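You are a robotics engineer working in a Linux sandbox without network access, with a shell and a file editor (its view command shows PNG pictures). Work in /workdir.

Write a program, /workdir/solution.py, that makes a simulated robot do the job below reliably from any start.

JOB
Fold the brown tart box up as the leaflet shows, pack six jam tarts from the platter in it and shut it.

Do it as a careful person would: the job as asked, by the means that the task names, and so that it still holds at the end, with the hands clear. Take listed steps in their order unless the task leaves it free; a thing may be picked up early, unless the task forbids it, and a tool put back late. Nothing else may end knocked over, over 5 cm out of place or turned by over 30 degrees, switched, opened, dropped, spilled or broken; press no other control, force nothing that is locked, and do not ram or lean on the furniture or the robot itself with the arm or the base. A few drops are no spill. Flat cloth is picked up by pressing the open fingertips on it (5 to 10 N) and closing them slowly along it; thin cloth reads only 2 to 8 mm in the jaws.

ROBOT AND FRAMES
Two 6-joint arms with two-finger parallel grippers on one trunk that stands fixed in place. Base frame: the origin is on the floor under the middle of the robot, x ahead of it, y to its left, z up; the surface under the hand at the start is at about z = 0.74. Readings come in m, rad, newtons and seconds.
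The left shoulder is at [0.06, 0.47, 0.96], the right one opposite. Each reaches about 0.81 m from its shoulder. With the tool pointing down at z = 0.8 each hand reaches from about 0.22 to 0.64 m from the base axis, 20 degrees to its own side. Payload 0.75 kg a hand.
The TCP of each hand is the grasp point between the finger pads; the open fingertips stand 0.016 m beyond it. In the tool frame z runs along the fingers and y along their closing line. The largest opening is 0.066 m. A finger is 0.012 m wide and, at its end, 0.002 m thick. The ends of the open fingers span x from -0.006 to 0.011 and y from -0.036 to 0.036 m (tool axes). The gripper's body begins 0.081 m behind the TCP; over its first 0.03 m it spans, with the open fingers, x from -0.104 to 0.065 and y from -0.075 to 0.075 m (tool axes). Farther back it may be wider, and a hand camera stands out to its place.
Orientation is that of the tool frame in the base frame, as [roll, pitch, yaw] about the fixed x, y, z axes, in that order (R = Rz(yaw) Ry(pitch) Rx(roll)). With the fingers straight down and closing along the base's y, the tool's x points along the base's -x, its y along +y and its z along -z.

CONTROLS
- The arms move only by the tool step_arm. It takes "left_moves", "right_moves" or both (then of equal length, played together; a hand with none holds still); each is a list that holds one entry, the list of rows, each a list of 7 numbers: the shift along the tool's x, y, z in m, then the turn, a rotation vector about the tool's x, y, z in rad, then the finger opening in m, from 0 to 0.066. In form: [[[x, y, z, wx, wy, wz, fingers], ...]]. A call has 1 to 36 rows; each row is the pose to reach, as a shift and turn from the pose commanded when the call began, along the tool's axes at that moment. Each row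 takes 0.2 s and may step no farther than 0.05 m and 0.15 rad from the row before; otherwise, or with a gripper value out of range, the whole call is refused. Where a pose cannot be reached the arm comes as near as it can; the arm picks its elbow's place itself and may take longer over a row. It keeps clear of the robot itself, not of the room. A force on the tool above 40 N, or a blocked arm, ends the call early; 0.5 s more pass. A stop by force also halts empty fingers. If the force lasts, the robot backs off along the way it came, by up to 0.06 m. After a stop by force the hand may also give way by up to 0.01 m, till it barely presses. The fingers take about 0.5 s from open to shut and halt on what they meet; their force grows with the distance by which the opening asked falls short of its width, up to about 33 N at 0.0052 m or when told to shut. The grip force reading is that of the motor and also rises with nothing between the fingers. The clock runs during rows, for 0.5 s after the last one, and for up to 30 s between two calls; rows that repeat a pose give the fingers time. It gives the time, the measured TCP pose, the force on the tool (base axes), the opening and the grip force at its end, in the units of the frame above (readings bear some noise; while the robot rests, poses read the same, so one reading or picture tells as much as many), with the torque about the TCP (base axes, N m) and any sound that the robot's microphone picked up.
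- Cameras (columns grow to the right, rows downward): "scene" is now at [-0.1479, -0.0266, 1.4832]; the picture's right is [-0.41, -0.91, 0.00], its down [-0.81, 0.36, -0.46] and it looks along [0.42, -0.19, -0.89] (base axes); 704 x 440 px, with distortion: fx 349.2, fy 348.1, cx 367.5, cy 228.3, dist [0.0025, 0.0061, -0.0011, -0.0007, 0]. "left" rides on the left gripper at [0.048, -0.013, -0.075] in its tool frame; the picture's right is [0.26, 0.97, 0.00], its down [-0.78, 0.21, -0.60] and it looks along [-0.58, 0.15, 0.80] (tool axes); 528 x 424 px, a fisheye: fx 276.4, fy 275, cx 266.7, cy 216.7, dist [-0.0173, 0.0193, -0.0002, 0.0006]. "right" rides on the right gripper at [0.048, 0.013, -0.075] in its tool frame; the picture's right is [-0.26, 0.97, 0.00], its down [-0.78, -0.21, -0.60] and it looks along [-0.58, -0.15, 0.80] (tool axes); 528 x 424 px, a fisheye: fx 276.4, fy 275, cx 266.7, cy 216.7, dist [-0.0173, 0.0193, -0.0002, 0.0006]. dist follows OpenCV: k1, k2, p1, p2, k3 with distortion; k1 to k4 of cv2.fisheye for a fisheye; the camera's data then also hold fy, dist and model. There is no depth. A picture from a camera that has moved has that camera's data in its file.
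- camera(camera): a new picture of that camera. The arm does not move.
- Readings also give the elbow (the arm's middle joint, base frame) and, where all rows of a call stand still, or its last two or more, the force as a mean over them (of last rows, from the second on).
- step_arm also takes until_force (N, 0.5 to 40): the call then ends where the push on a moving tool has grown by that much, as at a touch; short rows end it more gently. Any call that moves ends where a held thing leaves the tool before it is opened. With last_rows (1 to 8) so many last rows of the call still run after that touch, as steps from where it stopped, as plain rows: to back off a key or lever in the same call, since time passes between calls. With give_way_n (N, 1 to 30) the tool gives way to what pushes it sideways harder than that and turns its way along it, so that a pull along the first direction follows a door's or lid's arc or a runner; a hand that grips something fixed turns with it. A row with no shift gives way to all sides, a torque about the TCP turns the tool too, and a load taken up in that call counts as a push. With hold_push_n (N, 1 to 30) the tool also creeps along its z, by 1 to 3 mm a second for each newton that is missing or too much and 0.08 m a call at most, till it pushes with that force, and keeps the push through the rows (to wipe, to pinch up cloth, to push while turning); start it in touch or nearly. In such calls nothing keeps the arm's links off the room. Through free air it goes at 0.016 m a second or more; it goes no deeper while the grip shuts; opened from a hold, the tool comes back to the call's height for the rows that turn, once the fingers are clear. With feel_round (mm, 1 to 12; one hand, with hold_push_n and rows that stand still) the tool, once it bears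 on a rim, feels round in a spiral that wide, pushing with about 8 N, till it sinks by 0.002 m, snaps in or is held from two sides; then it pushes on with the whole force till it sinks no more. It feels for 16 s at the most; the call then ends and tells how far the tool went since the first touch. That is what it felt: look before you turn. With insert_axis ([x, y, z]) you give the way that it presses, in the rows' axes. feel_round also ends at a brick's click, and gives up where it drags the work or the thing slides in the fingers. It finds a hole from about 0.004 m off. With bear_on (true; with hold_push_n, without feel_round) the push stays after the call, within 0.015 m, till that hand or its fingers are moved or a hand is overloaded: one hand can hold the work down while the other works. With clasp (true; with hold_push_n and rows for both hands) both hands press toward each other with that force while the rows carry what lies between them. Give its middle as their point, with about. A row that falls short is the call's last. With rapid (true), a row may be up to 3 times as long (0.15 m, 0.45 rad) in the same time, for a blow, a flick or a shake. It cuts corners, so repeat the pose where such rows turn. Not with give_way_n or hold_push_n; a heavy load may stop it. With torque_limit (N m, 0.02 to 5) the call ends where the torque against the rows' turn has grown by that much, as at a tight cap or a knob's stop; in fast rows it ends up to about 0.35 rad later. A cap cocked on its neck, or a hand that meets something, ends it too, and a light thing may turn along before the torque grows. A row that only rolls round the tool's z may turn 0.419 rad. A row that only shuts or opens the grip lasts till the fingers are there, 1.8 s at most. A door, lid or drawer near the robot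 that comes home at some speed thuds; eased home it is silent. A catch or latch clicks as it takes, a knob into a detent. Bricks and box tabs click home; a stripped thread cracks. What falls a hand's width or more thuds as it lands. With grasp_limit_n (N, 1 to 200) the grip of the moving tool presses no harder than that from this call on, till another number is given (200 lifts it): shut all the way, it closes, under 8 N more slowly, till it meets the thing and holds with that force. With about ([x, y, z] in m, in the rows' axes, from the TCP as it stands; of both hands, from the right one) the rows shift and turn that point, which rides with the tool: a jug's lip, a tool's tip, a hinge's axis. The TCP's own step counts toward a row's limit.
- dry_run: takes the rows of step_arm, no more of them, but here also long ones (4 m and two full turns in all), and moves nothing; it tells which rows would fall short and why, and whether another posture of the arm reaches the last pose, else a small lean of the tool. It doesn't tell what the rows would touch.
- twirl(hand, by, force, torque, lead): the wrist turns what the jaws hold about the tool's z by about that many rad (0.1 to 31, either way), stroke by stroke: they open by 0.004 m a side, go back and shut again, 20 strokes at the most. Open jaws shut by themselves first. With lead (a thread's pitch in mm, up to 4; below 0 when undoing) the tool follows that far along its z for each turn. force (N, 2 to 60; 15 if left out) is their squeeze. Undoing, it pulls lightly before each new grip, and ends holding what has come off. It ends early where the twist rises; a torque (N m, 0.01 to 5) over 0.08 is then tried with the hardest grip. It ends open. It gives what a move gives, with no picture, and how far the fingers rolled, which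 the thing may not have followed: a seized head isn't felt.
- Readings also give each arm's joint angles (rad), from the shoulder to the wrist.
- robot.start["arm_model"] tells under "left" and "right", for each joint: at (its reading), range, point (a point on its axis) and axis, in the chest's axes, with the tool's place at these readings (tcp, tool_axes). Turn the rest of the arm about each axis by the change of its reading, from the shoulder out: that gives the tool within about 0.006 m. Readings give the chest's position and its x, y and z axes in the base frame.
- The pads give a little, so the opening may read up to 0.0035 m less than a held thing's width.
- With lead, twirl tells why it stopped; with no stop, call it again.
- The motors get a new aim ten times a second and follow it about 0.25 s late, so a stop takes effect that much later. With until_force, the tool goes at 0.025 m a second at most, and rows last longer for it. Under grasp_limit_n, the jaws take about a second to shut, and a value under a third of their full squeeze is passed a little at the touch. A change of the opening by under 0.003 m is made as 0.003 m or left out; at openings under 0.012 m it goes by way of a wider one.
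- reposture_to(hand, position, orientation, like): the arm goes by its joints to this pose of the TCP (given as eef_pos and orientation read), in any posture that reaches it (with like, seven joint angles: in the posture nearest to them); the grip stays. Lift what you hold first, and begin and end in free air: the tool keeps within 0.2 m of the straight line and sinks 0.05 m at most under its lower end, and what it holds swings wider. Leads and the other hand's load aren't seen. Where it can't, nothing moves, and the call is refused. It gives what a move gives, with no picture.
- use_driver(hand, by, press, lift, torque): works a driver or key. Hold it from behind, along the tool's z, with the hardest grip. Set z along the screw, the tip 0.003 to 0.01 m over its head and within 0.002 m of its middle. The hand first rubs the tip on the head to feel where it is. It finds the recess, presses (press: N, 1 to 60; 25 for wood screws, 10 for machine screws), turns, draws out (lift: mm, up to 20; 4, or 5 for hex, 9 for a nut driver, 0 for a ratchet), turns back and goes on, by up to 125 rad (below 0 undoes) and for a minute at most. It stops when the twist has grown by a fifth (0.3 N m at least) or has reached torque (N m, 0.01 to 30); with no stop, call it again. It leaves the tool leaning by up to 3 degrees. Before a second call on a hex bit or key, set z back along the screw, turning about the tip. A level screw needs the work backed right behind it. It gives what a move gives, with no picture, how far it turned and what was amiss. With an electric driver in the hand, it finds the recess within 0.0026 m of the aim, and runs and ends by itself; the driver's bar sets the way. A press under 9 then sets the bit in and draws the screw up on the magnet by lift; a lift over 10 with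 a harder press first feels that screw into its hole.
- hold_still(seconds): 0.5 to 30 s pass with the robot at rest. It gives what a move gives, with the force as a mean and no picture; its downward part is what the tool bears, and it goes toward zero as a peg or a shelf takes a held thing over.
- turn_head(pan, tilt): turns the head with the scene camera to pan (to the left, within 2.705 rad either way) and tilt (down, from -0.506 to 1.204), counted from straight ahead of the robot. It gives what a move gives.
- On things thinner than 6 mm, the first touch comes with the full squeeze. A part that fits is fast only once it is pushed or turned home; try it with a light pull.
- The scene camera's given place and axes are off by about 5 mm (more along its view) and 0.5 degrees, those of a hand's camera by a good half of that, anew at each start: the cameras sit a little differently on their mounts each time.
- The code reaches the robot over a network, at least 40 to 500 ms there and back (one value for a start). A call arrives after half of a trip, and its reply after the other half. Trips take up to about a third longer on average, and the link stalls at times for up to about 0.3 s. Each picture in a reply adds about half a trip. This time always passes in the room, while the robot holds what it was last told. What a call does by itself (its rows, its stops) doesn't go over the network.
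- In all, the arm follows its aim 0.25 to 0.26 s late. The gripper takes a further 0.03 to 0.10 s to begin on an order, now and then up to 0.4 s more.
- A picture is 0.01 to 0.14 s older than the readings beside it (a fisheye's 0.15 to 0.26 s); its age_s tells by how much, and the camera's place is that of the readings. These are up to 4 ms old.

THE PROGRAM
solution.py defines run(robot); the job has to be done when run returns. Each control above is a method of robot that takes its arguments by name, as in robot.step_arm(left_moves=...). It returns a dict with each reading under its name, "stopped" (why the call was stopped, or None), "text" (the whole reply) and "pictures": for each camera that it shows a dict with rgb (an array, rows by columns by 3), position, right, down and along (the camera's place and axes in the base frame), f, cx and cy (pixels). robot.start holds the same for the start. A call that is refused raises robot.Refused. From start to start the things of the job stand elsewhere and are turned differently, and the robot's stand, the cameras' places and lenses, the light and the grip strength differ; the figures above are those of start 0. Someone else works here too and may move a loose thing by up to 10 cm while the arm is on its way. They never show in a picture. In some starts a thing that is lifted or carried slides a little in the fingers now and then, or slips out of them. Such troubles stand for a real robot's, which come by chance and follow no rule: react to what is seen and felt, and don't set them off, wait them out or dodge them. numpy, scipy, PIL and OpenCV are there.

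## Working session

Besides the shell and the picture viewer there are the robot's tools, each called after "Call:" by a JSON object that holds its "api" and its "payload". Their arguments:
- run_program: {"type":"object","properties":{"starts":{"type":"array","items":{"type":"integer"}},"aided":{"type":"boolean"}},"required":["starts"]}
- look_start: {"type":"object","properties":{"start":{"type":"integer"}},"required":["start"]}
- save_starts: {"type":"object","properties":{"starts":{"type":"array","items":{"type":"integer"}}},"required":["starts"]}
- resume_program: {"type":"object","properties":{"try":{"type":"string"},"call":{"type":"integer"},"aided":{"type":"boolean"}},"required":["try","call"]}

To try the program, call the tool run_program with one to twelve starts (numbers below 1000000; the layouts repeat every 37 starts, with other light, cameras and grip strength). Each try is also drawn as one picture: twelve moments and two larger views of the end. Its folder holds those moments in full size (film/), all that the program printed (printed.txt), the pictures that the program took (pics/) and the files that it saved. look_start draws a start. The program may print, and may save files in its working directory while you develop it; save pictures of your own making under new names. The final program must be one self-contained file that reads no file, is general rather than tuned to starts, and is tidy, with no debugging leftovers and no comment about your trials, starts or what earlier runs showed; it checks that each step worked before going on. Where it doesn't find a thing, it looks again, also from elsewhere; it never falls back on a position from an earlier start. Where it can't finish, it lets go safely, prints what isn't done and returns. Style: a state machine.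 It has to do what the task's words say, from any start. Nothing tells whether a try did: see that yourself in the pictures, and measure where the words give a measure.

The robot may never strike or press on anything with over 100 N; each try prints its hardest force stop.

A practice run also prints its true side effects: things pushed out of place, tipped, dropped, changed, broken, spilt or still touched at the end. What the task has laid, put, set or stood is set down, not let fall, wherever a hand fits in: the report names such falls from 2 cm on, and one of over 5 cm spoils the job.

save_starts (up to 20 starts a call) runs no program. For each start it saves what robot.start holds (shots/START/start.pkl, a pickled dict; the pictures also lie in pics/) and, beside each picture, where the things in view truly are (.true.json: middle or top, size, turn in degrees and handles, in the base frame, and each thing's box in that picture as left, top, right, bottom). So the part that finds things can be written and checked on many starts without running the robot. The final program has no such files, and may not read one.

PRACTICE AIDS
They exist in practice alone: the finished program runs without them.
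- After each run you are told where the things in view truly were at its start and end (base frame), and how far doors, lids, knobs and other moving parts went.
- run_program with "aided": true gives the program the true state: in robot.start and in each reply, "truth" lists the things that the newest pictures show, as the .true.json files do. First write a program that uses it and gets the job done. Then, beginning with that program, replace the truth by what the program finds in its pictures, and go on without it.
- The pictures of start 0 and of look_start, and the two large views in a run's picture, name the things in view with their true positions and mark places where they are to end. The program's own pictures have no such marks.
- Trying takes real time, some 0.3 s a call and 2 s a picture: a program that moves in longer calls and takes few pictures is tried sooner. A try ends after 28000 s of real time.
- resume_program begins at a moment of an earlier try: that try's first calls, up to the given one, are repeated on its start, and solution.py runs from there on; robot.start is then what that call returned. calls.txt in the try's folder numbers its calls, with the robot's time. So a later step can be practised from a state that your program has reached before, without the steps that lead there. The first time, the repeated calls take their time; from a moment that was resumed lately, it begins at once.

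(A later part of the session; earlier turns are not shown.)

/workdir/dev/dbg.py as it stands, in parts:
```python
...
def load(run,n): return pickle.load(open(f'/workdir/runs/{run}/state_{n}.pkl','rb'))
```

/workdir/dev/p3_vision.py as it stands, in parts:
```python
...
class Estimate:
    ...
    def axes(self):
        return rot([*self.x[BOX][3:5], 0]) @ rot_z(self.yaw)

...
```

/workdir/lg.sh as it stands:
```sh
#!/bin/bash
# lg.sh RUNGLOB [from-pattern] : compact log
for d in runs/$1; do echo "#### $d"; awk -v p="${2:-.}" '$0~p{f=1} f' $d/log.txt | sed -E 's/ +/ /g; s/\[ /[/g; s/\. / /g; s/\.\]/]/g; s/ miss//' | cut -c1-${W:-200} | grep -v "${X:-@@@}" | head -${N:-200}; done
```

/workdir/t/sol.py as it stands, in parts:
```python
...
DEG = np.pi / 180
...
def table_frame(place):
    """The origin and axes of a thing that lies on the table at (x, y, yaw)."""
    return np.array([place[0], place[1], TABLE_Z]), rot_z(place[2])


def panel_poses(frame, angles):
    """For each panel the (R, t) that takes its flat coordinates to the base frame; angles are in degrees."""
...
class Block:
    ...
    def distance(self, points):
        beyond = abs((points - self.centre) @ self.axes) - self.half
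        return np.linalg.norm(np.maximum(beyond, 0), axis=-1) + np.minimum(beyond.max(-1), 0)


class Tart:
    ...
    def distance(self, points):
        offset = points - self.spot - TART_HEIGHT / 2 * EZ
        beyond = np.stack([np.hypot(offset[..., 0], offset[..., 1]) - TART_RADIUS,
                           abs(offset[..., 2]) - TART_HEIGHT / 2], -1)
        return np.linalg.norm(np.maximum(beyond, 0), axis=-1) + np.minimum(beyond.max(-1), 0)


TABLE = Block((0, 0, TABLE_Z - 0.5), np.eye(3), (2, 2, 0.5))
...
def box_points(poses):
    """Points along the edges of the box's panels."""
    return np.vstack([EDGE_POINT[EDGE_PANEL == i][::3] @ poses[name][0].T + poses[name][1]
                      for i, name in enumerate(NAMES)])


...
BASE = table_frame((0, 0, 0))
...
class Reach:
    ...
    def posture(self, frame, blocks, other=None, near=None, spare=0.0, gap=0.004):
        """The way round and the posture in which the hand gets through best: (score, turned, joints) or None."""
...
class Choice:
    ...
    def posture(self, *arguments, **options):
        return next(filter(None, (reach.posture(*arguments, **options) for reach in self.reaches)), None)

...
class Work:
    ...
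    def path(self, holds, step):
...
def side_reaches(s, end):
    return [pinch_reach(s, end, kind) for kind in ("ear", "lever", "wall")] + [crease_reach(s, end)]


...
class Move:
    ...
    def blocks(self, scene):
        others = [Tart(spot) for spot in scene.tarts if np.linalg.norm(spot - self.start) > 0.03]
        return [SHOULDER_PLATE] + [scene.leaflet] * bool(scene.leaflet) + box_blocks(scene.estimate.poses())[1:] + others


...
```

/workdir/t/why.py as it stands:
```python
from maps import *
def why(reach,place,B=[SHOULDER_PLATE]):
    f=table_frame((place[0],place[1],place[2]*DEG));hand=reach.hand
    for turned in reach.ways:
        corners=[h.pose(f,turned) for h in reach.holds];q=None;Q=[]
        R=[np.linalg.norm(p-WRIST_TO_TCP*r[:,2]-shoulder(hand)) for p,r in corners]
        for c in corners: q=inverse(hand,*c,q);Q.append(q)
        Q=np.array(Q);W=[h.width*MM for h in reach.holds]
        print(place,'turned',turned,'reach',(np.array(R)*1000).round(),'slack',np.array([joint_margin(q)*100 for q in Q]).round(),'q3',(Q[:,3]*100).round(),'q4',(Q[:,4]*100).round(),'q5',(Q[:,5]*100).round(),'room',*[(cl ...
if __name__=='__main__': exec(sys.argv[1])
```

```bash
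cd /workdir; cat /tmp/mall.txt | cut -c1-260; ./lg.sh "143_start0"; X="  do " N=150 ./lg.sh "143_start33"
```

```text
0 ok clock 1156 cpu 67 pics 181 tartmoves 9 learn_(290,-254,0) PUSH[ 0. 42.] raise_(395,-225,-6) raise_(395,-225,-4) fold_e(335,-240,-1) square(395,-225,-6) break_(320,-275,-3) break_(380,-190,-20) fold_l(330,-260,5) pack_t(385,-140,-3)
1 ok clock 1087 cpu 21 pics 162 tartmoves 11 learn_(371,-104,0) raise_(425,-210,-6) break_(425,-275,-3) break_(410,-190,-10) fold_l(405,-155,-0)
2 ok clock 1074 cpu 20 pics 162 tartmoves 10 learn_(409,-248,2) raise_(425,-210,-6) break_(425,-275,-3) break_(410,-190,-10) fold_l(390,-155,-0)
3 ok clock 1044 cpu 15 pics 152 tartmoves 11 break_(425,-275,-3) break_(425,-190,-10) fold_l(405,-155,-0)
4 ok clock 1092 cpu 28 pics 160 tartmoves 11 learn_(428,-52,-25) raise_(425,-210,-6) break_(425,-275,-3) break_(410,-190,-10) fold_l(405,-155,-0)
5 ok clock 986 cpu 14 pics 158 tartmoves 7 raise_(425,-210,-6) break_(425,-275,-3) break_(425,-190,-10) fold_l(405,-155,-0)
6 ok clock 997 cpu 17 pics 162 tartmoves 7 learn_(389,-242,10) raise_(425,-210,-6) break_(425,-275,-3) break_(410,-205,-15) fold_l(405,-155,-0)
7 ok clock 1079 cpu 27 pics 158 tartmoves 11 raise_(425,-210,-6) break_(425,-275,-3) break_(410,-190,-10) fold_l(405,-155,-0)
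8 ok clock 1075 cpu 18 pics 156 tartmoves 11 raise_(425,-210,-6) break_(425,-275,-3) break_(425,-190,-10) fold_l(405,-155,-0)
9 ok clock 1070 cpu 19 pics 156 tartmoves 11 raise_(425,-210,-6) break_(425,-275,-3) break_(425,-190,-10) fold_l(405,-155,-0)
10 ok clock 1084 cpu 17 pics 158 tartmoves 11 raise_(425,-225,-6) break_(425,-275,-3) break_(410,-190,-10) fold_l(405,-155,-0)
11 ok clock 1023 cpu 20 pics 158 tartmoves 9 raise_(410,-225,-6) break_(425,-275,-3) break_(410,-190,-10) fold_l(405,-155,-0)
12 ok clock 1036 cpu 19 pics 158 tartmoves 9 raise_(395,-225,4) break_(425,-275,-3) break_(410,-205,-15) fold_l(390,-155,-0)
13 ok clock 1042 cpu 17 pics 157 tartmoves 9 raise_(410,-255,-6) break_(425,-275,-3) PUSH[ 0. 42.] break_(425,-190,-10) fold_l(405,-155,-0)
14 ok clock 1014 cpu 19 pics 156 tartmoves 8 learn_(393,-311,8) raise_(410,-240,-16) break_(425,-275,-3) break_(380,-220,-20) fold_l(390,-170,-0)
15 ok clock 1006 cpu 14 pics 152 tartmoves 9 break_(425,-275,-3) break_(410,-190,-10) fold_l(405,-155,-0)
16 ok clock 1076 cpu 29 pics 158 tartmoves 11 raise_(410,-225,4) break_(425,-275,-3) break_(410,-190,-10) fold_l(405,-155,-0)
17 ok clock 1079 cpu 19 pics 156 tartmoves 11 raise_(410,-210,-6) break_(425,-275,-3) break_(425,-190,-10) fold_l(405,-155,-0)
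18 ok clock 1088 cpu 26 pics 158 tartmoves 11 raise_(425,-210,-6) break_(425,-275,-3) break_(410,-190,-10) fold_l(405,-155,-0)
19 ok clock 969 cpu 19 pics 162 tartmoves 6 learn_(352,-247,-4) raise_(425,-225,-6) break_(425,-275,-3) break_(425,-190,-15) fold_l(405,-155,-0)
20 ok clock 1079 cpu 28 pics 158 tartmoves 11 raise_(425,-195,-6) break_(425,-275,-3) break_(410,-190,-10) fold_l(405,-155,-0)
21 ok clock 1034 cpu 23 pics 158 tartmoves 9 raise_(410,-210,-6) break_(425,-275,-3) break_(410,-190,-10) fold_l(405,-155,-0)
22 ok clock 1056 cpu 15 pics 156 tartmoves 10 learn_(427,-203,5) break_(425,-275,-3) break_(425,-190,-10) fold_l(390,-155,-0)
23 ok clock 1070 cpu 20 pics 156 tartmoves 11 raise_(425,-210,-6) break_(425,-275,-3) break_(425,-190,-10) fold_l(405,-155,-0)
24 ok clock 1070 cpu 19 pics 156 tartmoves 11 raise_(425,-210,-6) break_(425,-275,-3) break_(425,-190,-10) fold_l(405,-155,-0)
25 ok clock 1031 cpu 19 pics 158 tartmoves 9 raise_(425,-210,-6) break_(425,-275,-3) break_(410,-190,-10) fold_l(405,-155,-0)
26 ok clock 1047 cpu 25 pics 156 tartmoves 10 raise_(425,-210,-6) break_(425,-275,-3) break_(410,-190,-10) fold_l(405,-155,-0)
27 ok clock 1055 cpu 29 pics 156 tartmoves 10 raise_(425,-210,-6) break_(425,-275,-3) break_(410,-190,-10) fold_l(405,-155,-0)
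28 ok clock 1018 cpu 14 pics 154 tartmoves 9 raise_(425,-225,-6) break_(425,-275,-3) break_(425,-190,-10) fold_l(405,-155,-0)
29 ok clock 1080 cpu 29 pics 158 tartmoves 11 raise_(425,-210,-6) break_(425,-275,-3) break_(410,-190,-10) fold_l(405,-155,-0)
30 ok clock 1012 cpu 15 pics 155 tartmoves 8 raise_(425,-255,-6) break_(425,-275,-3) PUSH[ 0. 42.] break_(425,-190,-5) fold_l(405,-155,-0)
31 ok clock 1085 cpu 29 pics 158 tartmoves 11 raise_(425,-210,-6) break_(425,-275,-3) break_(410,-190,-10) fold_l(405,-155,-0)
32 ok clock 1018 cpu 20 pics 154 tartmoves 9 raise_(410,-225,-6) break_(425,-275,-3) break_(410,-190,-10) fold_l(405,-155,-0)
33 ok clock 1304 cpu 190 pics 201 tartmoves 8 PUSH[ 0. 42.] raise_(365,-255,-11) raise_(380,-210,-11) fold_e(335,-210,-11) square(395,-195,-12) break_(305,-275,-3) break_(365,-190,-25) fold_l(390,-155,-15) fold_l(390,-155,-0) fold_l(390,-170,-5) fold_l(375,-15
34 ok clock 1044 cpu 23 pics 162 tartmoves 9 learn_(297,-198,6) raise_(410,-225,-6) break_(425,-275,-3) break_(410,-190,-10) fold_l(405,-155,-0)
35 ok clock 1076 cpu 17 pics 158 tartmoves 11 raise_(425,-225,-6) break_(425,-275,-3) break_(425,-190,-10) fold_l(405,-155,-0)
36 ok clock 998 cpu 15 pics 158 tartmoves 8 raise_(425,-225,-6) break_(425,-275,-3) break_(395,-205,-15) fold_l(405,-155,-0)
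#### runs/143_start0
 0 0.0 == survey
 6 8.5 fit s [80] at [302.4 -286.8 0.2] err [-2.6 12.2 0.2] 
 6 8.5 == learn_right_arm
 6 8.5 > calibrate right
 9 11.2 fit sr [77 95] at [298.4 -295.5 0.1] err [-6.6 3.5 0.1] 
 12 14.9 fit sr [79 86] at [296.9 -298.4 0.2] err [-8.1 0.6 0.2] 
 15 19.1 fit sr [76 94] at [296.4 -301.2 0.3] err [-8.6 -2.2 0.3] 
 15 19.1 < calibrate 3
 15 19.1 PRINT Trying again, as there is no room to work on the box.
 18 23.8 fit s [76] at [296.5 -301.1 0.3] err [-8.5 -2.1 0.3] 
 18 23.8 == learn_right_arm
 18 23.8 > calibrate right
 21 26.7 fit sr [78 95] at [296.2 -301.2 0.3] err [-8.8 -2.2 0.3] 
 24 30.1 fit sr [78 85] at [296.4 -301.1 0.3] err [-8.6 -2.1 0.3] 
 27 34.5 fit sr [75 94] at [296.5 -301.2 0.3] err [-8.5 -2.2 0.3] 
 27 34.5 < calibrate 3
 27 34.5 PRINT Trying again, as there is no room to work on the box.
 30 38.2 fit s [76] at [296.7 -301.3 0.3] err [-8.3 -2.3 0.3] 
 30 38.2 == learn_right_arm
 30 38.2 > calibrate right
 33 41.1 fit sr [79 95] at [296.3 -301.4 0.3] err [-8.7 -2.4 0.3] 
 36 44.6 fit sr [80 87] at [296.6 -301.2 0.2] err [-8.4 -2.2 0.2] 
 39 49.1 fit sr [76 92] at [296.4 -301.4 0.3] err [-8.6 -2.4 0.3] 
 39 49.1 < calibrate 3
 39 49.1 PRINT Trying again, as there is no room to work on the box.
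 42 52.9 fit s [76] at [296.5 -301.3 0.3] err [-8.5 -2.3 0.3] 
 42 52.9 == learn_right_arm
 42 52.9 PRINT Giving up: the box is not folded, and nothing after that is done.
 45 57.8 END
#### runs/143_start33
 0 0.0 == survey
 6 9.0 fit s [82] at [319.1 -260.3 -20.8] err [8.1 -2.3 0.2] 
 6 9.0 == learn_right_arm
 6 9.0 > calibrate right
 9 12.0 fit sr [86 90] at [310.1 -264.1 -21 ] err [-0.9 -6.1 0 ] 
 12 16.1 fit sr [84 95] at [309.3 -261 -21.1] err [-1.7 -3 -0.1] 
 15 21.0 fit sr [83 86] at [306.7 -261.1 -21.2] err [-4.3 -3.1 -0.2] 
 15 21.0 < calibrate 3
 15 21.0 > calibrate right
 18 26.5 fit sr [95 98] at [306.6 -261.4 -21.2] err [-4.4 -3.4 -0.2] 
 21 31.8 fit sr [81 97] at [306.5 -261.4 -21.2] err [-4.5 -3.4 -0.2] 
 24 36.8 fit sr [74 88] at [306.2 -261 -21.2] err [-4.8 -3 -0.2] 
 24 36.8 < calibrate 3
 24 36.8 == raise_sides
 24 36.8 > pinch_up 1 -1 ear
 28 46.3 fit sr [84 100] at [307.3 -261.6 -21.2] err [-3.7 -3.6 -0.2] 
 29 49.4 do r pinch_up 1719 [-1.7 -1.7 -0.2] w 66.0/64 sq 0 F [-0 -0 1]
 31 54.0 do r pinch_up 1722 [0.6 0.2 -1.4] w 60.0/51 sq 7 F [-1 -1 15]
 32 56.9 do r pinch_up 1725 [0.7 0.6 -1.2] w 57.8/49 sq 5 F [-1 -3 18]
 33 58.7 do r pinch_up 1728 [0.7 0.5 -0.7] w 55.8/46 sq 3 F [-3 -3 22]
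 34 60.4 do r pinch_up 1732 [0.6 -2.2 -0.2] w 57.0/47 sq 7 F [-1 -2 14]
 35 62.6 do r pinch_up 1734 [0.9 -0.8 -0.6] w 66.0/66 sq 0 F [-1 -1 -2]
 37 62.6 fit sr [84 91] at [308.8 -260.4 -21.6] err [-3.2 -3.4 -0.6] fbe20/21
 37 62.6 == raise_sides
 37 62.6 > pinch_up 1 -1 lever
 40 68.0 fit sr [85 99] at [308.1 -260.6 -21.6] err [-3.9 -3.6 -0.6] fbe20/21
 41 71.0 do r pinch_up 1719 [0.8 0.8 -0.3] w 59.0/59 sq 0 F [-2 -1 1]
 43 75.0 do r pinch_up 1722 [-1.6 -1 -1.3] w 54.4/46 sq 9 F [0 1 16]
 44 77.5 do r pinch_up 1725 [-0.5 -0.9 -0.4] w 52.4/43 sq 8 F [-2 -2 18]
 45 79.4 do r pinch_up 1728 [0.3 -0.2 -2.1] w 42.8/40 sq 5 F [5 0 14]
 46 81.5 ! step_arm ['stopped in row 4 (right hand): the held thing left the tool; the commanded pose is now the measured one']
 46 81.5 do r pinch_up 1732 [-0.6 -4 -0.2] w 37.2/34 sq 10 F [1 1 0]
 47 83.7 do r pinch_up 1734 [-0.3 -0.8 -1.4] w 54.8/55 sq 0 F [-1 -0 -2]
 49 83.7 fit sr [82 97] at [296.9 -254.2 -22.3] err [-4.1 -4.2 -0.3] fs12/11 fbe21/21
 49 83.7 == raise_sides
 49 83.7 > pinch_up 1 -1 wall
 52 87.4 fit sr [81 96] at [296.5 -254.3 -22.3] err [-4.5 -4.3 -0.3] fs12/11 fbe21/21
 53 90.4 do r pinch_up 1719 [-2.9 -2.7 -1.7] w 60.8/60 sq 0 F [-2 -2 2]
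 55 94.4 do r pinch_up 1722 [-0.4 -0.2 -1.2] w 52.2/47 sq 8 F [1 1 17]
 56 96.8 do r pinch_up 1725 [1.3 -0.4 -0.9] w 49.4/41 sq 8 F [-0 -2 19]
 57 99.2 do r pinch_up 1728 [2.4 0.4 -1.2] w 43.6/37 sq 6 F [5 1 18]
 58 100.8 do r pinch_up 1732 [0.5 -1.8 -0 ] w 43.2/35 sq 4 F [4 -1 11]
 59 103.0 do r pinch_up 1734 [0 -1.2 -3.1] w 56.0/56 sq 0 F [-1 -0 -2]
 61 103.0 fit sr [80 99] at [290.1 -250.7 -22.8] err [-3.9 -3.7 -0.8] fs28/28 fbe21/21
 61 103.0 == raise_sides
 61 103.0 > pinch_up 1 -1 wall
 64 106.8 fit sr [79 99] at [289.5 -250.9 -22.8] err [-4.5 -3.9 -0.8] fs28/28 fbe22/21
 65 109.8 do r pinch_up 1719 [-1.1 -0.5 -1.6] w 56.0/56 sq 0 F [-1 -0 2]
 68 115.0 do r pinch_up 1722 [-2.3 -0.7 -1.2] w 48.4/43 sq 9 F [1 2 15]
 69 117.7 do r pinch_up 1725 [-0.9 -0.5 -1.5] w 39.6/37 sq 4 F [3 2 10]
 70 119.7 do r pinch_up 1728 [2.2 -0.3 -0.3] w 35.6/28 sq 4 F [4 1 19]
 71 121.4 do r pinch_up 1732 [0.5 -3 -0.1] w 35.6/27 sq 4 F [4 -0 11]
 72 123.6 do r pinch_up 1734 [-3.2 -1.3 -1.8] w 47.4/48 sq 0 F [-1 -0 -2]
 74 123.6 fit sr [75 99] at [280.6 -247.3 -23.3] err [-3.4 -3.3 -0.3] fs37/37 fbe21/21
 74 123.6 fit sr [75 99] at [280.3 -246.9 -23.2] err [-3.7 -2.9 -0.2] fs37/37 fbe21/21
 74 123.6 == raise_sides
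 74 123.6 > crease_side 1 -1
 77 128.7 fit sr [75 100] at [280.1 -247.6 -23.3] err [-3.9 -3.6 -0.3] fs37/37 fbe21/21
 77 128.7 fit sr [75 100] at [280.2 -247.5 -23.3] err [-3.8 -3.5 -0.3] fs37/37 fbe22/21
 78 132.4 do r crease_side 1756 [-2.6 -1.1 -1.8] w 48.4/49 sq 0 F [1 0 1]
 83 140.3 do r crease_side 1759 [-0.8 -0.1 1.3] w 2.2/0 sq 33 F [2 2 1]
 84 143.9 do r crease_side 1764 [-0.8 3.3 4.6] w 2.2/0 sq 33 F [-3 -2 17]
 85 146.6 do r crease_side 1765 [0.9 0.2 1.8] w 2.0/0 sq 33 F [-0 -2 8]
 86 149.2 do r let_go 1354 [-3 -1.1 -1 ] w 26.0/26 sq 0 F [-1 -0 -2]
 88 149.2 fit sr [74 96] at [280.2 -249.1 -23.2] err [-4.8 -3.1 -1.2] fs72/71 fbe8/7
 88 149.2 fit sr [74 97] at [279.6 -248.4 -23 ] err [-5.4 -2.4 -1 ] fs72/71 fbe8/7
 88 149.2 == raise_sides
 88 149.2 > push_platter
 92 171.8 do r push_platter 1639 [-4.3 0.1 -3.7] w 0.0/0 sq 26 F [1 -0 1]
 97 180.0 do r push_platter 1641 [3.6 -3.8 -0.1] w 0.0/0 sq 26 F [-4 -7 3]
 98 181.8 do r push_platter 1642 [1.6 0.3 -3.1] w 0.0/0 sq 26 F [0 -1 -2]
 101 186.4 fit s [75] at [280.1 -248.8 -23.1] err [-4.9 -2.8 -1.1] fs72/71 fbe8/7
 101 186.4 > move_box [365 -210 -194.7]
 104 199.2 fit sr [76 100] at [279.8 -248.8 -23.2] err [-5.2 -2.8 -1.2] fs72/71 fbe8/7
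 105 202.1 do r move_box 1615 [-1.2 -4.1 -2.5] w 59.6/60 sq 0 F [0 -1 0]
 107 206.4 do r move_box 1617 [-2.4 -2.5 -0.9] w 59.2/60 sq 0 F [-7 -10 24]
 108 208.8 do r lift_off 1358 [0.2 -0.6 -1 ] w 59.6/60 sq 0 F [-0 -0 -2]
 110 208.8 fit sr [100 100] at [357.3 -207.2 -21.1] err [-4.7 -3.2 -0.1] fs71/71 fbe8/7
 110 208.8 > move_box [365 -210 -194.7]
 113 216.5 fit sr [99 100] at [357.1 -206.8 -21.1] err [-4.9 -2.8 -0.1] fs71/71 fbe8/7
 114 219.5 do r move_box 1615 [-1.7 -0.2 -1.8] w 59.6/60 sq 0 F [-0 0 0]
 118 225.5 do r move_box 1617 [-1.3 -1.8 -1 ] w 58.4/60 sq 0 F [-9 -5 19]
 119 227.9 do r lift_off 1358 [2.9 -0.8 -1.2] w 59.6/60 sq 0 F [-0 0 -2]
 121 227.9 fit sr [100 100] at [360.9 -207.5 -20.2] err [-6.1 -2.5 -0.2] fs71/71 fbe8/7
 121 227.9 > move_box [365 -210 -194.7]
 124 235.4 fit sr [99 100] at [360.7 -207 -20.2] err [-6.3 -2 -0.2] fs71/71 fbe8/7
 125 238.4 do r move_box 1615 [-0.5 -3.2 0 ] w 59.6/60 sq 0 F [0 1 1]
 129 244.3 do r move_box 1617 [-1.2 -3.4 -0.8] w 58.2/60 sq 0 F [-9 -5 22]
 130 246.7 do r lift_off 1358 [0.7 -3.2 -0.9] w 59.6/60 sq 0 F [0 -1 -2]
 132 246.7 fit sr [100 100] at [364.7 -206.1 -20 ] err [-7.3 -1.1 -0 ] fs71/71 fbe8/7
 132 246.7 PRINT Trying again, as there is no room to work on the box.
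 136 253.2 fit s [98] at [364.9 -205.6 -19.9] err [-7.1 -0.6 0.1] fs71/71 fbe8/7
 136 253.2 == raise_sides
 136 253.2 > move_box [365 -210 -194.7]
 139 260.6 fit sr [99 100] at [364.6 -205.5 -19.9] err [-7.4 -0.5 0.1] fs71/71 fbe8/7
 140 263.7 do r move_box 1615 [0.5 -0.1 0.3] w 59.6/60 sq 0 F [1 1 1]
 141 265.9 do r move_box 1617 [-0.8 -3.6 -0.7] w 59.0/60 sq 0 F [-3 3 10]
 142 268.3 do r lift_off 1358 [0.9 -2.3 0.5] w 59.6/60 sq 0 F [-0 -0 -2]
 144 268.3 fit sr [100 100] at [364.4 -205.1 -19.8] err [-7.6 -0.1 0.2] fs71/71 fbe8/7
 144 268.3 > move_box [365 -210 -194.7]
 147 276.0 fit sr [98 100] at [364.2 -204.8 -19.7] err [-7.8 0.2 0.3] fs72/71 fbe8/7
 148 279.0 do r move_box 1615 [-1 -1 0.1] w 59.6/60 sq 0 F [-0 0 2]
 151 283.6 do r move_box 1617 [-0.3 -3 -0.7] w 59.2/60 sq 0 F [-1 4 9]
 152 286.1 do r lift_off 1358 [1.7 -1 0.5] w 59.6/60 sq 0 F [-0 -1 -2]
 154 286.1 fit sr [100 100] at [364.9 -207.4 -19.6] err [-8.1 0.6 0.4] fs71/71 fbe8/7
 154 286.1 > move_box [365 -210 -194.7]
 157 293.8 fit sr [99 100] at [364.8 -207.1 -19.5] err [-8.2 0.9 0.5] fs71/71 fbe8/7
 158 296.8 do r move_box 1615 [-0.6 1.6 -1.4] w 59.6/60 sq 0 F [0 0 1]
 162 301.9 ! step_arm ['stopped in row 3 (right hand): the force on the tool passed its limit at 40 N (the readings are from after the stop); the commanded pose is now the measured one']
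 162 301.9 do r move_box 1617 [-0.9 3.2 -0.6] w 59.6/60 sq 0 F [0 0 3]
 162 301.9 PRINT Trying again, as the right hand was stopped (stopped in row 3 (right hand): the force on the tool passed its limit at 40 N (the readings are from after the stop); the commanded pose i
 166 306.9 fit s [99] at [364.5 -206.7 -19.4] err [-8.5 2.3 0.6] fs71/71 fbe8/7
 166 306.9 == raise_sides
 166 306.9 > move_box [365 -210 -194.7]
 169 313.7 fit sr [99 100] at [364.4 -206.8 -19.5] err [-8.6 2.2 0.5] fs72/71 fbe8/7
 170 316.8 do r move_box 1615 [-0.3 0.3 1.1] w 59.6/60 sq 0 F [1 1 1]
 175 323.9 do r move_box 1617 [-2 -4.4 -0.4] w 58.8/60 sq 0 F [-5 3 10]
 176 326.3 do r lift_off 1358 [1.3 -1.2 0.5] w 59.6/60 sq 0 F [0 0 -2]
 178 326.3 fit sr [99 100] at [364.6 -206.5 -19.4] err [-9.4 2.5 0.6] fs71/71 fbe8/7
 178 326.3 > move_box [365 -210 -194.7]
 181 333.4 fit sr [99 100] at [364.5 -206.5 -19.4] err [-9.5 2.5 0.6] fs72/71 fbe7/7
 182 336.4 do r move_box 1615 [-1.4 0.3 -1.5] w 59.6/60 sq 0 F [1 -1 1]
 187 343.5 do r move_box 1617 [-0.1 -2.6 -0.8] w 59.2/60 sq 0 F [-3 4 10]
 188 346.0 do r lift_off 1358 [0.4 -1.7 -2.4] w 59.6/60 sq 0 F [-1 -1 -2]
 190 346.0 fit sr [100 100] at [364.1 -206.2 -19.3] err [-9.9 2.8 0.7] fs71/71 fbe8/7
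 190 346.0 > move_box [365 -210 -194.7]
 193 353.3 fit sr [98 100] at [364 -206 -19.3] err [-10 3 0.7] fs71/71 fbe8/7 nbe3
 194 356.4 do r move_box 1615 [-2.4 1.3 -2.2] w 59.6/60 sq 0 F [1 1 1]
 199 363.5 do r move_box 1617 [1.6 -4.1 -0.5] w 59.4/60 sq 0 F [-3 4 6]
 200 365.9 do r lift_off 1358 [2.2 -1.3 1.7] w 59.6/60 sq 0 F [-0 -0 -1]
 202 365.9 fit sr [100 100] at [364.3 -209.3 -19.1] err [-10.7 3.7 0.9] fs71/71 fbe8/7 nbe3
 202 365.9 PRINT Trying again, as there is no room to work on the box.
 206 372.3 fit s [100] at [364.3 -208.9 -19.2] err [-10.7 4.1 0.8] fs71/71 fbe8/7 nbe3
 206 372.3 == raise_sides
 206 372.3 > move_box [365 -210 -194.7]
 209 379.9 fit sr [100 100] at [364.1 -209 -19.1] err [-10.9 4 0.9] fs71/71 fbe8/7 nbe3
 210 383.0 do r move_box 1615 [-0.1 -0.6 -2.2] w 59.6/60 sq 0 F [-0 -1 2]
 212 386.5 do r move_box 1617 [2 1.7 -0.7] w 60.0/60 sq 2 F [-4 6 14]
 213 388.9 do r lift_off 1358 [2.7 -0.9 1.3] w 59.6/60 sq 0 F [-0 -0 -2]
 215 388.9 fit sr [100 100] at [364.4 -213 -18.9] err [-10.6 5 1.1] fs71/71 fbe8/7 nbe3
 215 388.9 > move_box [365 -210 -194.7]
 218 396.6 fit sr [100 100] at [364.2 -212.9 -18.9] err [-10.8 5.1 1.1] fs71/71 fbe8/7 nbe3
 219 399.6 do r move_box 1615 [-1.3 -0.8 -0.8] w 59.6/60 sq 0 F [0 1 1]
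 224 406.7 do r move_box 1617 [0.5 -1.7 -0.8] w 59.2/60 sq 0 F [-2 -9 20]
 225 409.2 do r lift_off 1358 [-2.8 -1 3.4] w 59.6/60 sq 0 F [-0 -1 -2]
 227 409.2 fit sr [100 100] at [367.4 -206.6 -18.3] err [-11.6 5.4 1.7] fs71/71 fbe8/7 nbe3/0
 227 409.2 > move_box [365 -210 -194.7]
 230 417.2 fit sr [100 100] at [367.3 -206.5 -18.3] err [-11.7 5.5 1.7] fs71/71 fbe7/7 nbe3
 231 420.1 do r move_box 1615 [-1.4 1.6 -0.3] w 59.6/60 sq 0 F [1 1 2]
 236 427.3 do r move_box 1617 [-1.3 -2.5 -0.6] w 60.0/60 sq 1 F [2 7 8]
```

View /workdir/runs/143_start33/film.png

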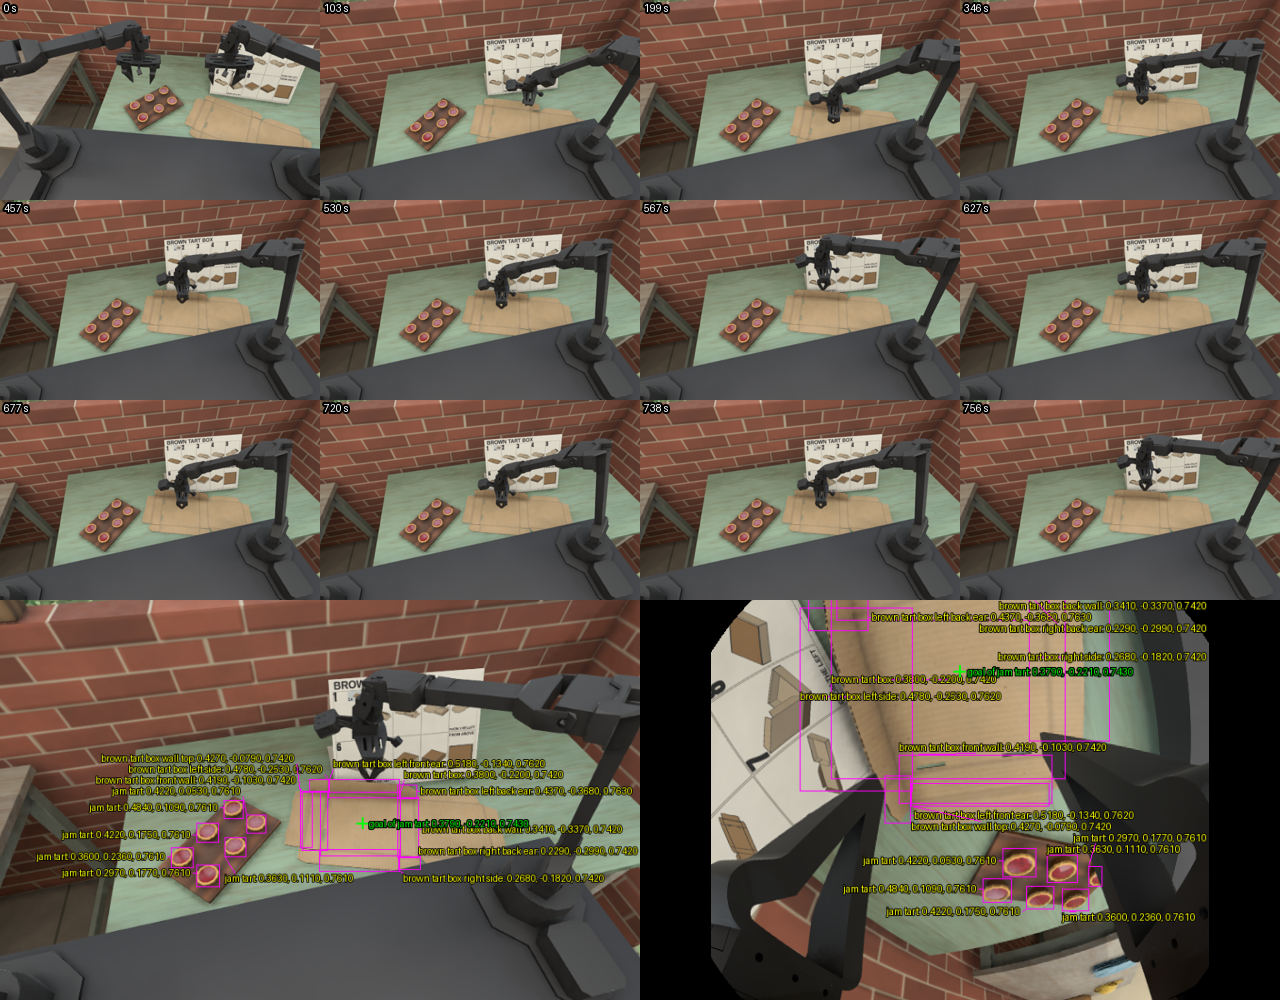

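```bash
cd /workdir/t; cat > a.py <<'E'
from maps import *
from why import why
def show2(name,reaches,i,yaw,xs,ys,angles={},spare=.002):
    B=blocks(i);flat=box_points(panel_poses(BASE,angles))-BASE[0]
    print(name,'layout',i,'yaw',yaw,'cols y',ys[-1].round(3),'..',ys[0])
    for x in xs[::-1]:
        row=''
        for r in reaches:
            for y in ys[::-1]:
                f=table_frame((x,y,yaw*DEG))
                ok=r.posture(f,B,spare=spare)
                if min(b.distance(f[0]+flat@f[1].T).min() for b in B[1:])<.005: row+='o' if ok else '#';continue
                row+='.' if ok else 'L' if r.posture(f,B[:1],spare=spare) else 'P' if r.posture(f,[TABLE.__class__((0,0,0),np.eye(3),(.01,.01,.01))],spare=spare) else 'k'
            row+=' '
        print('  %.3f'%x,row)
if __name__=='__main__':
  for i,yaw in ((0,0),(33,-21)):
    R=[r for c in ((-1,-1),(-1,1),(1,-1),(1,1)) for r in side_reaches(*c)]
    show2('sides',R,i,yaw,np.arange(.28,.40,.01),np.arange(-.32,-.17,.02))
E
time python a.py; grep -n "LEAFLET_SIZE\|def leaflet_axes" -A2 ../src/d_things.py | head -20; cd ..; python - <<'E'
import pickle,sys,glob
sys.path.insert(0,'/workdir/dev/v/007')
import sol
for s in (0,33):
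    f=sorted(glob.glob('runs/143_start%d/ck/*.pkl'%s))[2]
    n,job=pickle.load(open(f,'rb'));sc=job.scene;print(sc.leaflet.centre,sc.leaflet.axes.round(2),sc.leaflet.half,sc.platter.centre,sc.bench_from)
E
```

```text
sides layout 0 yaw 0 cols y -0.18 .. -0.32
  0.390 oooooooo oooooooo oooooooo oooooooo oooooooo oooooooo oooooooo oooooooo ######## ######## ######## ######## ######## ##o##### ######## #o###### 
  0.380 oooooooo ######## ######## ######## oooooooo ######## ######## ######## ######## ######## ######## ######## ######## #oo##### o####### oo###### 
  0.370 oooooooo ######## ######## ######## oooooooo ######## ######## ######## ######## ######## ######## ######## ######## ooo##### o####### oo###### 
  0.360 ####PPPP ####PPPP ####PPPP ####PPPP ####PPPP ####PPPP ####PPPP ####PPPP ####LLLL ####kkkk ####LLkk ####Lkkk ####LLLL ooo#LLLL o###LLLL oo##LLLL 
  0.350 ####PPPP ####PPPP ####PPPP ####PPPP ####PPPP ####PPPP ####PPPP ####PPPP ooooLLLL ####kkkk ####LLkk ####kkkk ####LLLL ooo#LLLL o###LLLL oo##LLLL 
  0.340 ####PPPP ####PPPk ####PPPP ####PPPP ####PPPP ####PPPP ####PPPP ####PPPP ooooLLLL ooookkkk ###o..kk ooookkkk ####LLLL ooo#LLLL o###LLLL oo##LLL. 
  0.330 ####PPPP ####PPkk ####PPPk ####PPPP ####PPPP ####PPPP ####PPPP ####PPPP ooooLLLL oooo.kkk oooo...k ooookkkk ####LLLL oooo.... oooo.... oooo.... 
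  0.320 ####PPPP ####Pkkk ####PPPk ####PPPP ####PPPP ####PPPP ####PPPP ####PPPP ooooLLLL oooo..kk oooo...k ooookkkk ####LLLL oooo.... oooo.... oooo.... 
  0.310 ####Pkkk ####Pkkk ####PPkk ####PPPP ####PPPP ####PPPP ####PPPP ####PPPP ooooLLLL oooo.kkk oooo...k ooookkkk ####LLLL oooo.... oooo.... oooo.... 
  0.300 ####kkkk ####kkkk ####PPkk ####PPPk ####PPPP ####PPPP ####PPPP ####PPPP oooo.... oooo.kkk oooo...k ooookkkk ##oo.... oooo.... oooo.... oooo.... 
  0.290 ####kkkk ####kkkk ####PPkk ####PPkk ####PPkk ####PPPP ####PPPP ####PPPP oooo.... oooo.kkk oooo..kk oooo.kkk ##oo.... oooo.... oooo.... oooo.... 
  0.280 ####kkkk ####kkkk ####Pkkk ####PPkk ####Pkkk ####PPPP ####PPPP ####PPPP oooo.... ooookkkk oooo..kk oooo.kkk ###o.... oooo.... oooo.... oooo.... 
sides layout 33 yaw -21 cols y -0.18 .. -0.32
  0.390 ######## ######## ######## ######## #oo#oooo oooooooo oooooooo oooooooo ######## ######## ######## ######## ######## ######## ######## ######## 
  0.380 ######## ######## ######## ######## ######oo oooooooo oooooooo oooooooo ######## ######## ######## ######## ######## ######## ######## ######## 
  0.370 ######## ######## ######## ######## ######oo oooooooo oooooooo oooooooo ######## ######## ######## ######## ######## ######## ######## ######## 
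  0.360 ######## ######## ######## ######## #######o oooooooo oooooooo oooooooo ooooo### oo###### ######## oo###### ######## ######## ######## ######## 
  0.350 ######## ######## ######## ######## #######o oooooooo ######## oooooooo oooooooo ooooooo# oo###### ooooooo# ######## ######## ######## ######## 
  0.340 ######## ######## ######## ######## ######## ######## ######## ######## oooooooo oooooooo ooooooo# oooooooo ######## ######## ######## ######## 
  0.330 ##P##### ##P##### ##P##### ##P##### ##k##### ##P##### ##P##### ##P##### oo.ooooo oo.ooooo oo.ooooo oo.ooooo ##L##### ##L##### ##L##### ##L##### 
  0.320 ##PPkkkk ##PPPPPk ##PPPPPP ##PPPPPP ##kkkkkk ##PPPPPP ##PPPPPP ##PPPPPP oo...... oo...... oo...... oo...... ##LLLLLL ##LLLLLL o#LLLLLL o#LLLLLL 
  0.310 ##PPkkkk ##PPPPPk ##PPPPPP ##PPPPPP ##kkkkkk ##PPPPPP ##PPPPPP ##PPPPPP oo...... oo...... oo...... oo...... ##LLLLLL ooLLLLLL oo.LLLLL ooLLLLLL 
  0.300 ##Pkkkkk ##PPPPkk ##PPPPPP ##PPPPPP ##kkkkkk ##PPPPPP ##PPPPPP ##PPPPPP oo...... oo...... oo...... oo...... ##LLLLLL oo..LLLL oo...... oo....LL 
  0.290 ##Pkkkkk ##PPPPkk ##PPPPPP ##PPPPPP ##kkkkkk ##PPPPPP ##PPPPPP ##PPPPPP oo...... oo.....k oo...... ##PPPPPP ##LLLLLL oo...... oo...... oo...... 
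  0.280 #PPkkkkk #PPPPPkk #PPPPPPP #PPPPPPk #kkkkkkk #PPPPPPP #PPPPPPP #PPPPPPP o....... o......k o....... #PPPPPPP o.LLLLLL o....... o....... o....... 
6:LEAFLET_SIZE, LEAFLET_LEAN = (0.42, 0.297), 18 * DEG
7-
8-
--
58:def leaflet_axes(yaw):
59-    """Toward its back, along its foot and up its face."""
60-    return rot_z(yaw) @ rot_y(LEAFLET_LEAN)
--
68:    (width, height), t = LEAFLET_SIZE, np.linspace(0.05, 0.95, 10)
69-
70-    def frame(inset):
[ 0.60467897 -0.35683913  0.86732613] [[ 0.95 -0.01  0.31]
 [ 0.01  1.    0.  ]
 [-0.31  0.    0.95]] [0.05   0.215  0.1535] [0.43  0.092 0.74 ] [ 0.12709175 -0.72      ]
[ 0.57891771 -0.39165265  0.86732613] [[ 0.94  0.13  0.31]
 [-0.12  0.99 -0.04]
 [-0.31  0.    0.95]] [0.05   0.215  0.1535] [0.394 0.116 0.74 ] [ 0.0547208 -0.72     ]
real	0m18.084s
user	0m18.084s
sys	0m0.072s
```

```bash
cd /workdir; for s in 9 14 27; do grep -n "PRINT" -B22 -A16 runs/143_start$s/log.txt | sed -E 's/ +/ /g; s/\[ /[/g; s/\. / /g; s/\.\]/]/g; s/ miss//' | cut -c1-170; echo; done
```

```text
336- 493 776.4 do r hem_wing 2240 [1.2 -0.8 1.1] w 60.6/60 sq 0 F [-1 -0 -2]
337- 495 776.4 fit sr [100 99] at [400.7 -157.7 -0.3] err [-3.3 2.3 0.7] fro89/90 top83/82 inn95/97 fla49 fs89/89 ffe89 fbe85 fw88 ns89/89 nfe89/90 nbe85 nw89/91
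338- 495 776.4 == fold_lid
339- 495 776.4 > hold_box_down
340- 495 776.4 > fold_by_grip
341- 498 781.0 fit sr [100 69] at [400.9 -157.7 -0.4] err [-3.1 2.3 0.6] fro89/90 top83/82 inn95/97 fla49/48 fs89/89 ffe89 fbe85 fw88/88 ns89/89 nfe89/90 nbe85 nw90
342- 499 782.9 do r fold_by_grip 2205 [-1.5 2.1 1.3] w 27.7/28 sq 0 F [1 -0 1]
343- 502 786.7 do r take_card 1347 [0.6 0.6 0.8] w 1.7/0 sq 33 F [3 -2 0]
344- 503 793.1 do r fold_by_grip 2209 [1.1 -0.5 2.1] w 1.7/0 sq 33 F [2 1 1]
345- 504 795.5 do r let_go 1354 [0.2 -3.5 0.5] w 27.7/28 sq 0 F [-1 0 -2]
346- 506 795.5 fit sr [100 94] at [402.2 -158.6 -0.7] err [-1.8 1.4 0.3] fro89/89 top83/82 inn95/97 bac17 fla49/48 fs89/89 ffe89 fbe85 fw87/88 ns89/89 nfe89 nbe85 nw90
347- 506 795.5 == fold_lid
348- 506 795.5 == pack_tarts
349- 507 799.0 do l lift_off 1358 [-1.4 -1.2 -1 ] w 65.9/64 sq 0 F [3 -4 -1]
350- 507 799.0 == count_tarts
351- 510 814.1 fit s [100] at [401.7 -157.9 -0.5] err [-2.3 2.1 0.5] fro89 top83 inn95 bac17/18 fla49/48 fs89 ffe89 fbe85/86 fw87/88 ns89/89 nfe89 nbe85/87 nw90/91
352- 511 814.1 == place_tart
353- 511 814.1 > move_tart
354- 512 820.4 > spot_tart left [626 146.7 750 ]
355- 513 820.4 < spot_tart [625.9 151.2 750 ] [633 144 761]
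356- 514 821.8 do l move_tart 2506 [-1.3 2.6 1.6] w 65.9/66 sq 0 F [2 -1 2]
357- 518 825.7 > spot_tart left [625.9 151.2 750 ]
358: 519 825.7 PRINT Trying again, as a tart isn't where it should be.
359- 523 830.3 fit s [99] at [401.2 -157.1 -0.6] err [-2.8 2.9 0.4] fro89/89 top83/82 inn95/97 bac18 fla49/48 fs89 ffe89 fbe85 fw87/88 ns88 nfe89 nbe85 nw90/91
360- 523 830.3 == count_tarts
361- 525 834.4 fit s [100] at [401.1 -157.3 -0.6] err [-2.9 2.7 0.4] fro89 top83 inn95 bac18/18 fla49/48 fs88 ffe89 fbe85/86 fw86/88 ns88/89 nfe89 nbe85/87 nw90/91
362- 526 834.4 == place_tart
363- 526 834.4 > move_tart
364- 527 840.6 > spot_tart left [601.1 177 750 ]
365- 528 840.6 < spot_tart [600.7 182.1 750 ] [607 175 761]
366- 529 842.0 do l move_tart 2506 [-1.7 1.3 0.5] w 65.9/66 sq 0 F [1 -1 2]
367- 533 846.0 > spot_tart left [600.7 182.1 750 ]
368- 534 846.0 < spot_tart [599.7 182.9 750 ] [607 175 761]
369- 535 847.5 do l move_tart 2508 [-0.3 1.1 -2.1] w 65.9/66 sq 0 F [1 -0 1]
370- 536 851.2 do l move_tart 2509 [-0.2 1.8 -3.7] w 40.1/0 sq 2 F [0 -0 1]
371- 537 855.3 do l move_tart 2512 [-4.4 -1.3 -2.4] w 40.7/0 sq 4 F [1 -2 0]
372- 538 856.7 do l move_tart 2514 [-0.5 0.4 -2 ] w 40.7/0 sq 4 F [-4 7 0]
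373- 539 859.1 do l move_tart 2517 [0.8 1.1 3 ] w 57.8/58 sq 0 F [1 -2 -2]
374- 539 859.1 > spot_tart left [364.7 -102.9 743 ]

382- 538 922.1 > spot_tart right [433.5 -219.1 743 ]
383- 539 922.1 < spot_tart [435.1 -213.3 743 ] [437 -214 754]
384- 539 922.1 == place_tart
385- 539 922.1 > move_tart
386- 540 925.4 > spot_tart right [373 33.6 750 ]
387- 541 925.4 < spot_tart [373.5 31.7 750 ] [378 32 761]
388- 542 926.9 do r move_tart 2506 [-4.9 -0.7 -1.5] w 66.0/66 sq 0 F [1 2 1]
389- 546 931.2 > spot_tart right [373.5 31.7 750 ]
390- 547 931.2 < spot_tart [373.3 31.3 750 ] [378 32 761]
391- 548 933.0 do r move_tart 2508 [-1.3 0.2 -1.3] w 66.0/66 sq 0 F [0 0 1]
392- 549 936.9 do r move_tart 2509 [-2.9 -0.4 -5 ] w 38.9/0 sq 10 F [-0 -0 1]
393- 550 940.4 do r move_tart 2512 [-3.6 1.4 -3 ] w 40.0/0 sq 5 F [0 1 0]
394- 551 941.9 do r move_tart 2514 [-5.5 -1.9 -4.9] w 40.0/0 sq 5 F [-2 -1 2]
395- 552 944.8 do r move_tart 2517 [-3.8 0.8 -0.6] w 58.0/58 sq 0 F [-0 -1 -2]
396- 552 944.8 > spot_tart right [358.5 -216.4 743 ]
397- 553 944.8 < spot_tart [360.9 -215.8 743 ] [363 -217 754]
398- 553 944.8 == place_tart
399- 553 944.8 > move_tart
400- 554 950.4 > spot_tart right [343.4 114.8 750 ]
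401- 555 950.4 < spot_tart [346.3 115.4 750 ] [348 114 761]
402- 556 951.9 do r move_tart 2506 [-3.7 2 -0.5] w 66.0/66 sq 0 F [1 1 1]
403- 560 956.2 > spot_tart right [346.3 115.4 750 ]
404: 561 956.2 PRINT Trying again, as a tart isn't where it should be.
405- 565 961.2 fit s [90] at [397.9 -157.9 -2.2] err [-2.1 3.1 -0.2] fro89/89 top83/81 inn95/98 bac15 fla49 fs89/89 ffe89 fbe86/87 fw88 ns88/89 nfe89 nbe88/89 nw93
406- 565 961.2 == count_tarts
407- 567 966.8 fit s [100] at [398 -157.9 -2.2] err [-2 3.1 -0.2] fro89 top83 inn95 bac15/15 fla49/49 fs89 ffe89 fbe86/87 fw88/89 ns88/89 nfe89 nbe88/89 nw93/94
408- 568 966.8 == place_tart
409- 568 966.8 > move_tart
410- 569 974.1 > spot_tart right [417 77.7 750 ]
411- 570 974.1 < spot_tart [417 75.8 750 ] [422 76 761]
412- 571 975.6 do r move_tart 2506 [1.3 -1.1 0.2] w 66.0/66 sq 0 F [0 1 2]
413- 575 979.8 > spot_tart right [417 75.8 750 ]
414- 576 979.8 < spot_tart [416.3 74.7 750 ] [422 76 761]
415- 577 981.6 do r move_tart 2508 [-2.3 -0.9 -1.5] w 66.0/66 sq 0 F [-1 -2 2]
416- 578 984.8 do r move_tart 2509 [-2.9 0.3 -2.5] w 45.1/0 sq 1 F [0 -0 1]
417- 579 988.1 do r move_tart 2512 [-1.3 -0.5 -0.5] w 43.2/0 sq 3 F [1 1 1]
418- 580 989.6 do r move_tart 2514 [-1.6 -0.3 -0.7] w 43.2/0 sq 3 F [-3 -3 2]
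419- 581 991.9 do r move_tart 2517 [0.1 0.2 1 ] w 58.2/58 sq 0 F [-0 -0 -2]
420- 581 991.9 > spot_tart right [436.2 -153.3 743 ]

421- 557 1026.2 do l move_tart 2508 [0.3 -0.3 1.4] w 66.0/66 sq 0 F [1 0 1]
422- 558 1030.1 do l move_tart 2509 [-0.5 0.4 0.4] w 43.5/0 sq 4 F [0 -1 1]
423- 559 1033.8 do l move_tart 2512 [-3 2.8 -7.8] w 43.5/0 sq 3 F [-3 6 2]
424- 560 1035.4 do l move_tart 2514 [0.7 -0.5 0.6] w 43.2/0 sq 3 F [-2 5 1]
425- 561 1038.0 do l move_tart 2517 [1.4 -1.8 2.5] w 58.3/58 sq 0 F [2 -2 -1]
426- 561 1038.0 > spot_tart left [363.6 -102.5 743 ]
427- 562 1038.0 < spot_tart [367.1 -107.4 743 ] [367 -108 754]
428- 562 1038.0 == place_tart
429- 562 1038.0 > move_tart
430- 564 1047.7 > spot_tart right [367.1 -107.4 743 ]
431- 565 1047.7 < spot_tart [365.3 -109.4 743 ] [367 -108 754]
432- 566 1049.4 do r move_tart 2506 [-1.9 0.1 -1.2] w 65.5/66 sq 0 F [0 1 1]
433- 570 1053.9 > spot_tart right [365.3 -109.4 743 ]
434- 571 1053.9 < spot_tart [365.7 -109.4 743 ] [367 -108 754]
435- 572 1055.8 do r move_tart 2508 [0.2 -1.9 0.8] w 65.5/66 sq 0 F [0 1 1]
436- 573 1059.7 do r move_tart 2509 [-0.5 -2.8 -0.8] w 42.3/0 sq 3 F [0 0 1]
437- 574 1061.6 do r move_tart 2512 [-2 -5 -1.1] w 43.2/0 sq 3 F [-1 0 2]
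438- 575 1063.1 do r move_tart 2514 [-5.1 -4.3 -3.6] w 43.0/0 sq 2 F [-2 -3 1]
439- 576 1065.6 do r move_tart 2517 [0.5 -0.6 0.4] w 58.0/58 sq 0 F [-1 0 -2]
440- 576 1065.6 > spot_tart right [417.6 -103.8 743 ]
441- 577 1065.6 < spot_tart [413.4 -100.6 743 ] [415 -100 754]
442- 577 1065.6 == place_tart
443: 577 1065.6 PRINT Trying again, as no hand can bring a tart to its place.
444- 581 1073.3 fit s [100] at [399.1 -157.2 -1.5] err [-1.9 0.8 -0.5] fro89/89 top82/84 inn94/95 bac17 fla47 fs89/89 ffe89 fbe85/86 fw89 ns89/89 nfe89/90 nbe86/89 nw90
445- 581 1073.3 == count_tarts
446- 583 1077.8 fit s [100] at [399.1 -157.2 -1.5] err [-1.9 0.8 -0.5] fro89 top82 inn94 bac17/17 fla48/48 fs89 ffe89 fbe85/86 fw89/91 ns89 nfe89 nbe87/89 nw90/91
447- 584 1077.8 == place_tart
448- 584 1077.8 > move_tart
449- 585 1084.5 > spot_tart left [338.7 305.9 750 ]
450- 586 1084.5 < spot_tart [336.1 309.2 750 ] [340 307 761]
451- 587 1086.2 do l move_tart 2506 [-0.8 0.4 -0.2] w 66.0/66 sq 0 F [0 -2 2]
452- 591 1090.7 > spot_tart left [336.1 309.2 750 ]
453- 592 1090.7 < spot_tart [336.1 309.9 750 ] [340 307 761]
454- 593 1092.7 do l move_tart 2508 [1.2 -1.6 1.3] w 66.0/66 sq 0 F [0 -2 1]
455- 594 1096.5 do l move_tart 2509 [1.7 0.4 -0.3] w 42.3/0 sq 3 F [0 -0 1]
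456- 595 1099.4 do l move_tart 2512 [-3.4 2.5 -3.9] w 42.5/0 sq 3 F [-2 2 1]
457- 596 1101.0 do l move_tart 2514 [-0.9 1.7 -0.5] w 42.5/0 sq 3 F [0 0 1]
458- 597 1103.5 do l move_tart 2517 [-1 -0.3 1.8] w 58.5/58 sq 0 F [1 -0 -2]
459- 597 1103.5 > spot_tart left [309.8 117.8 750 ]
```

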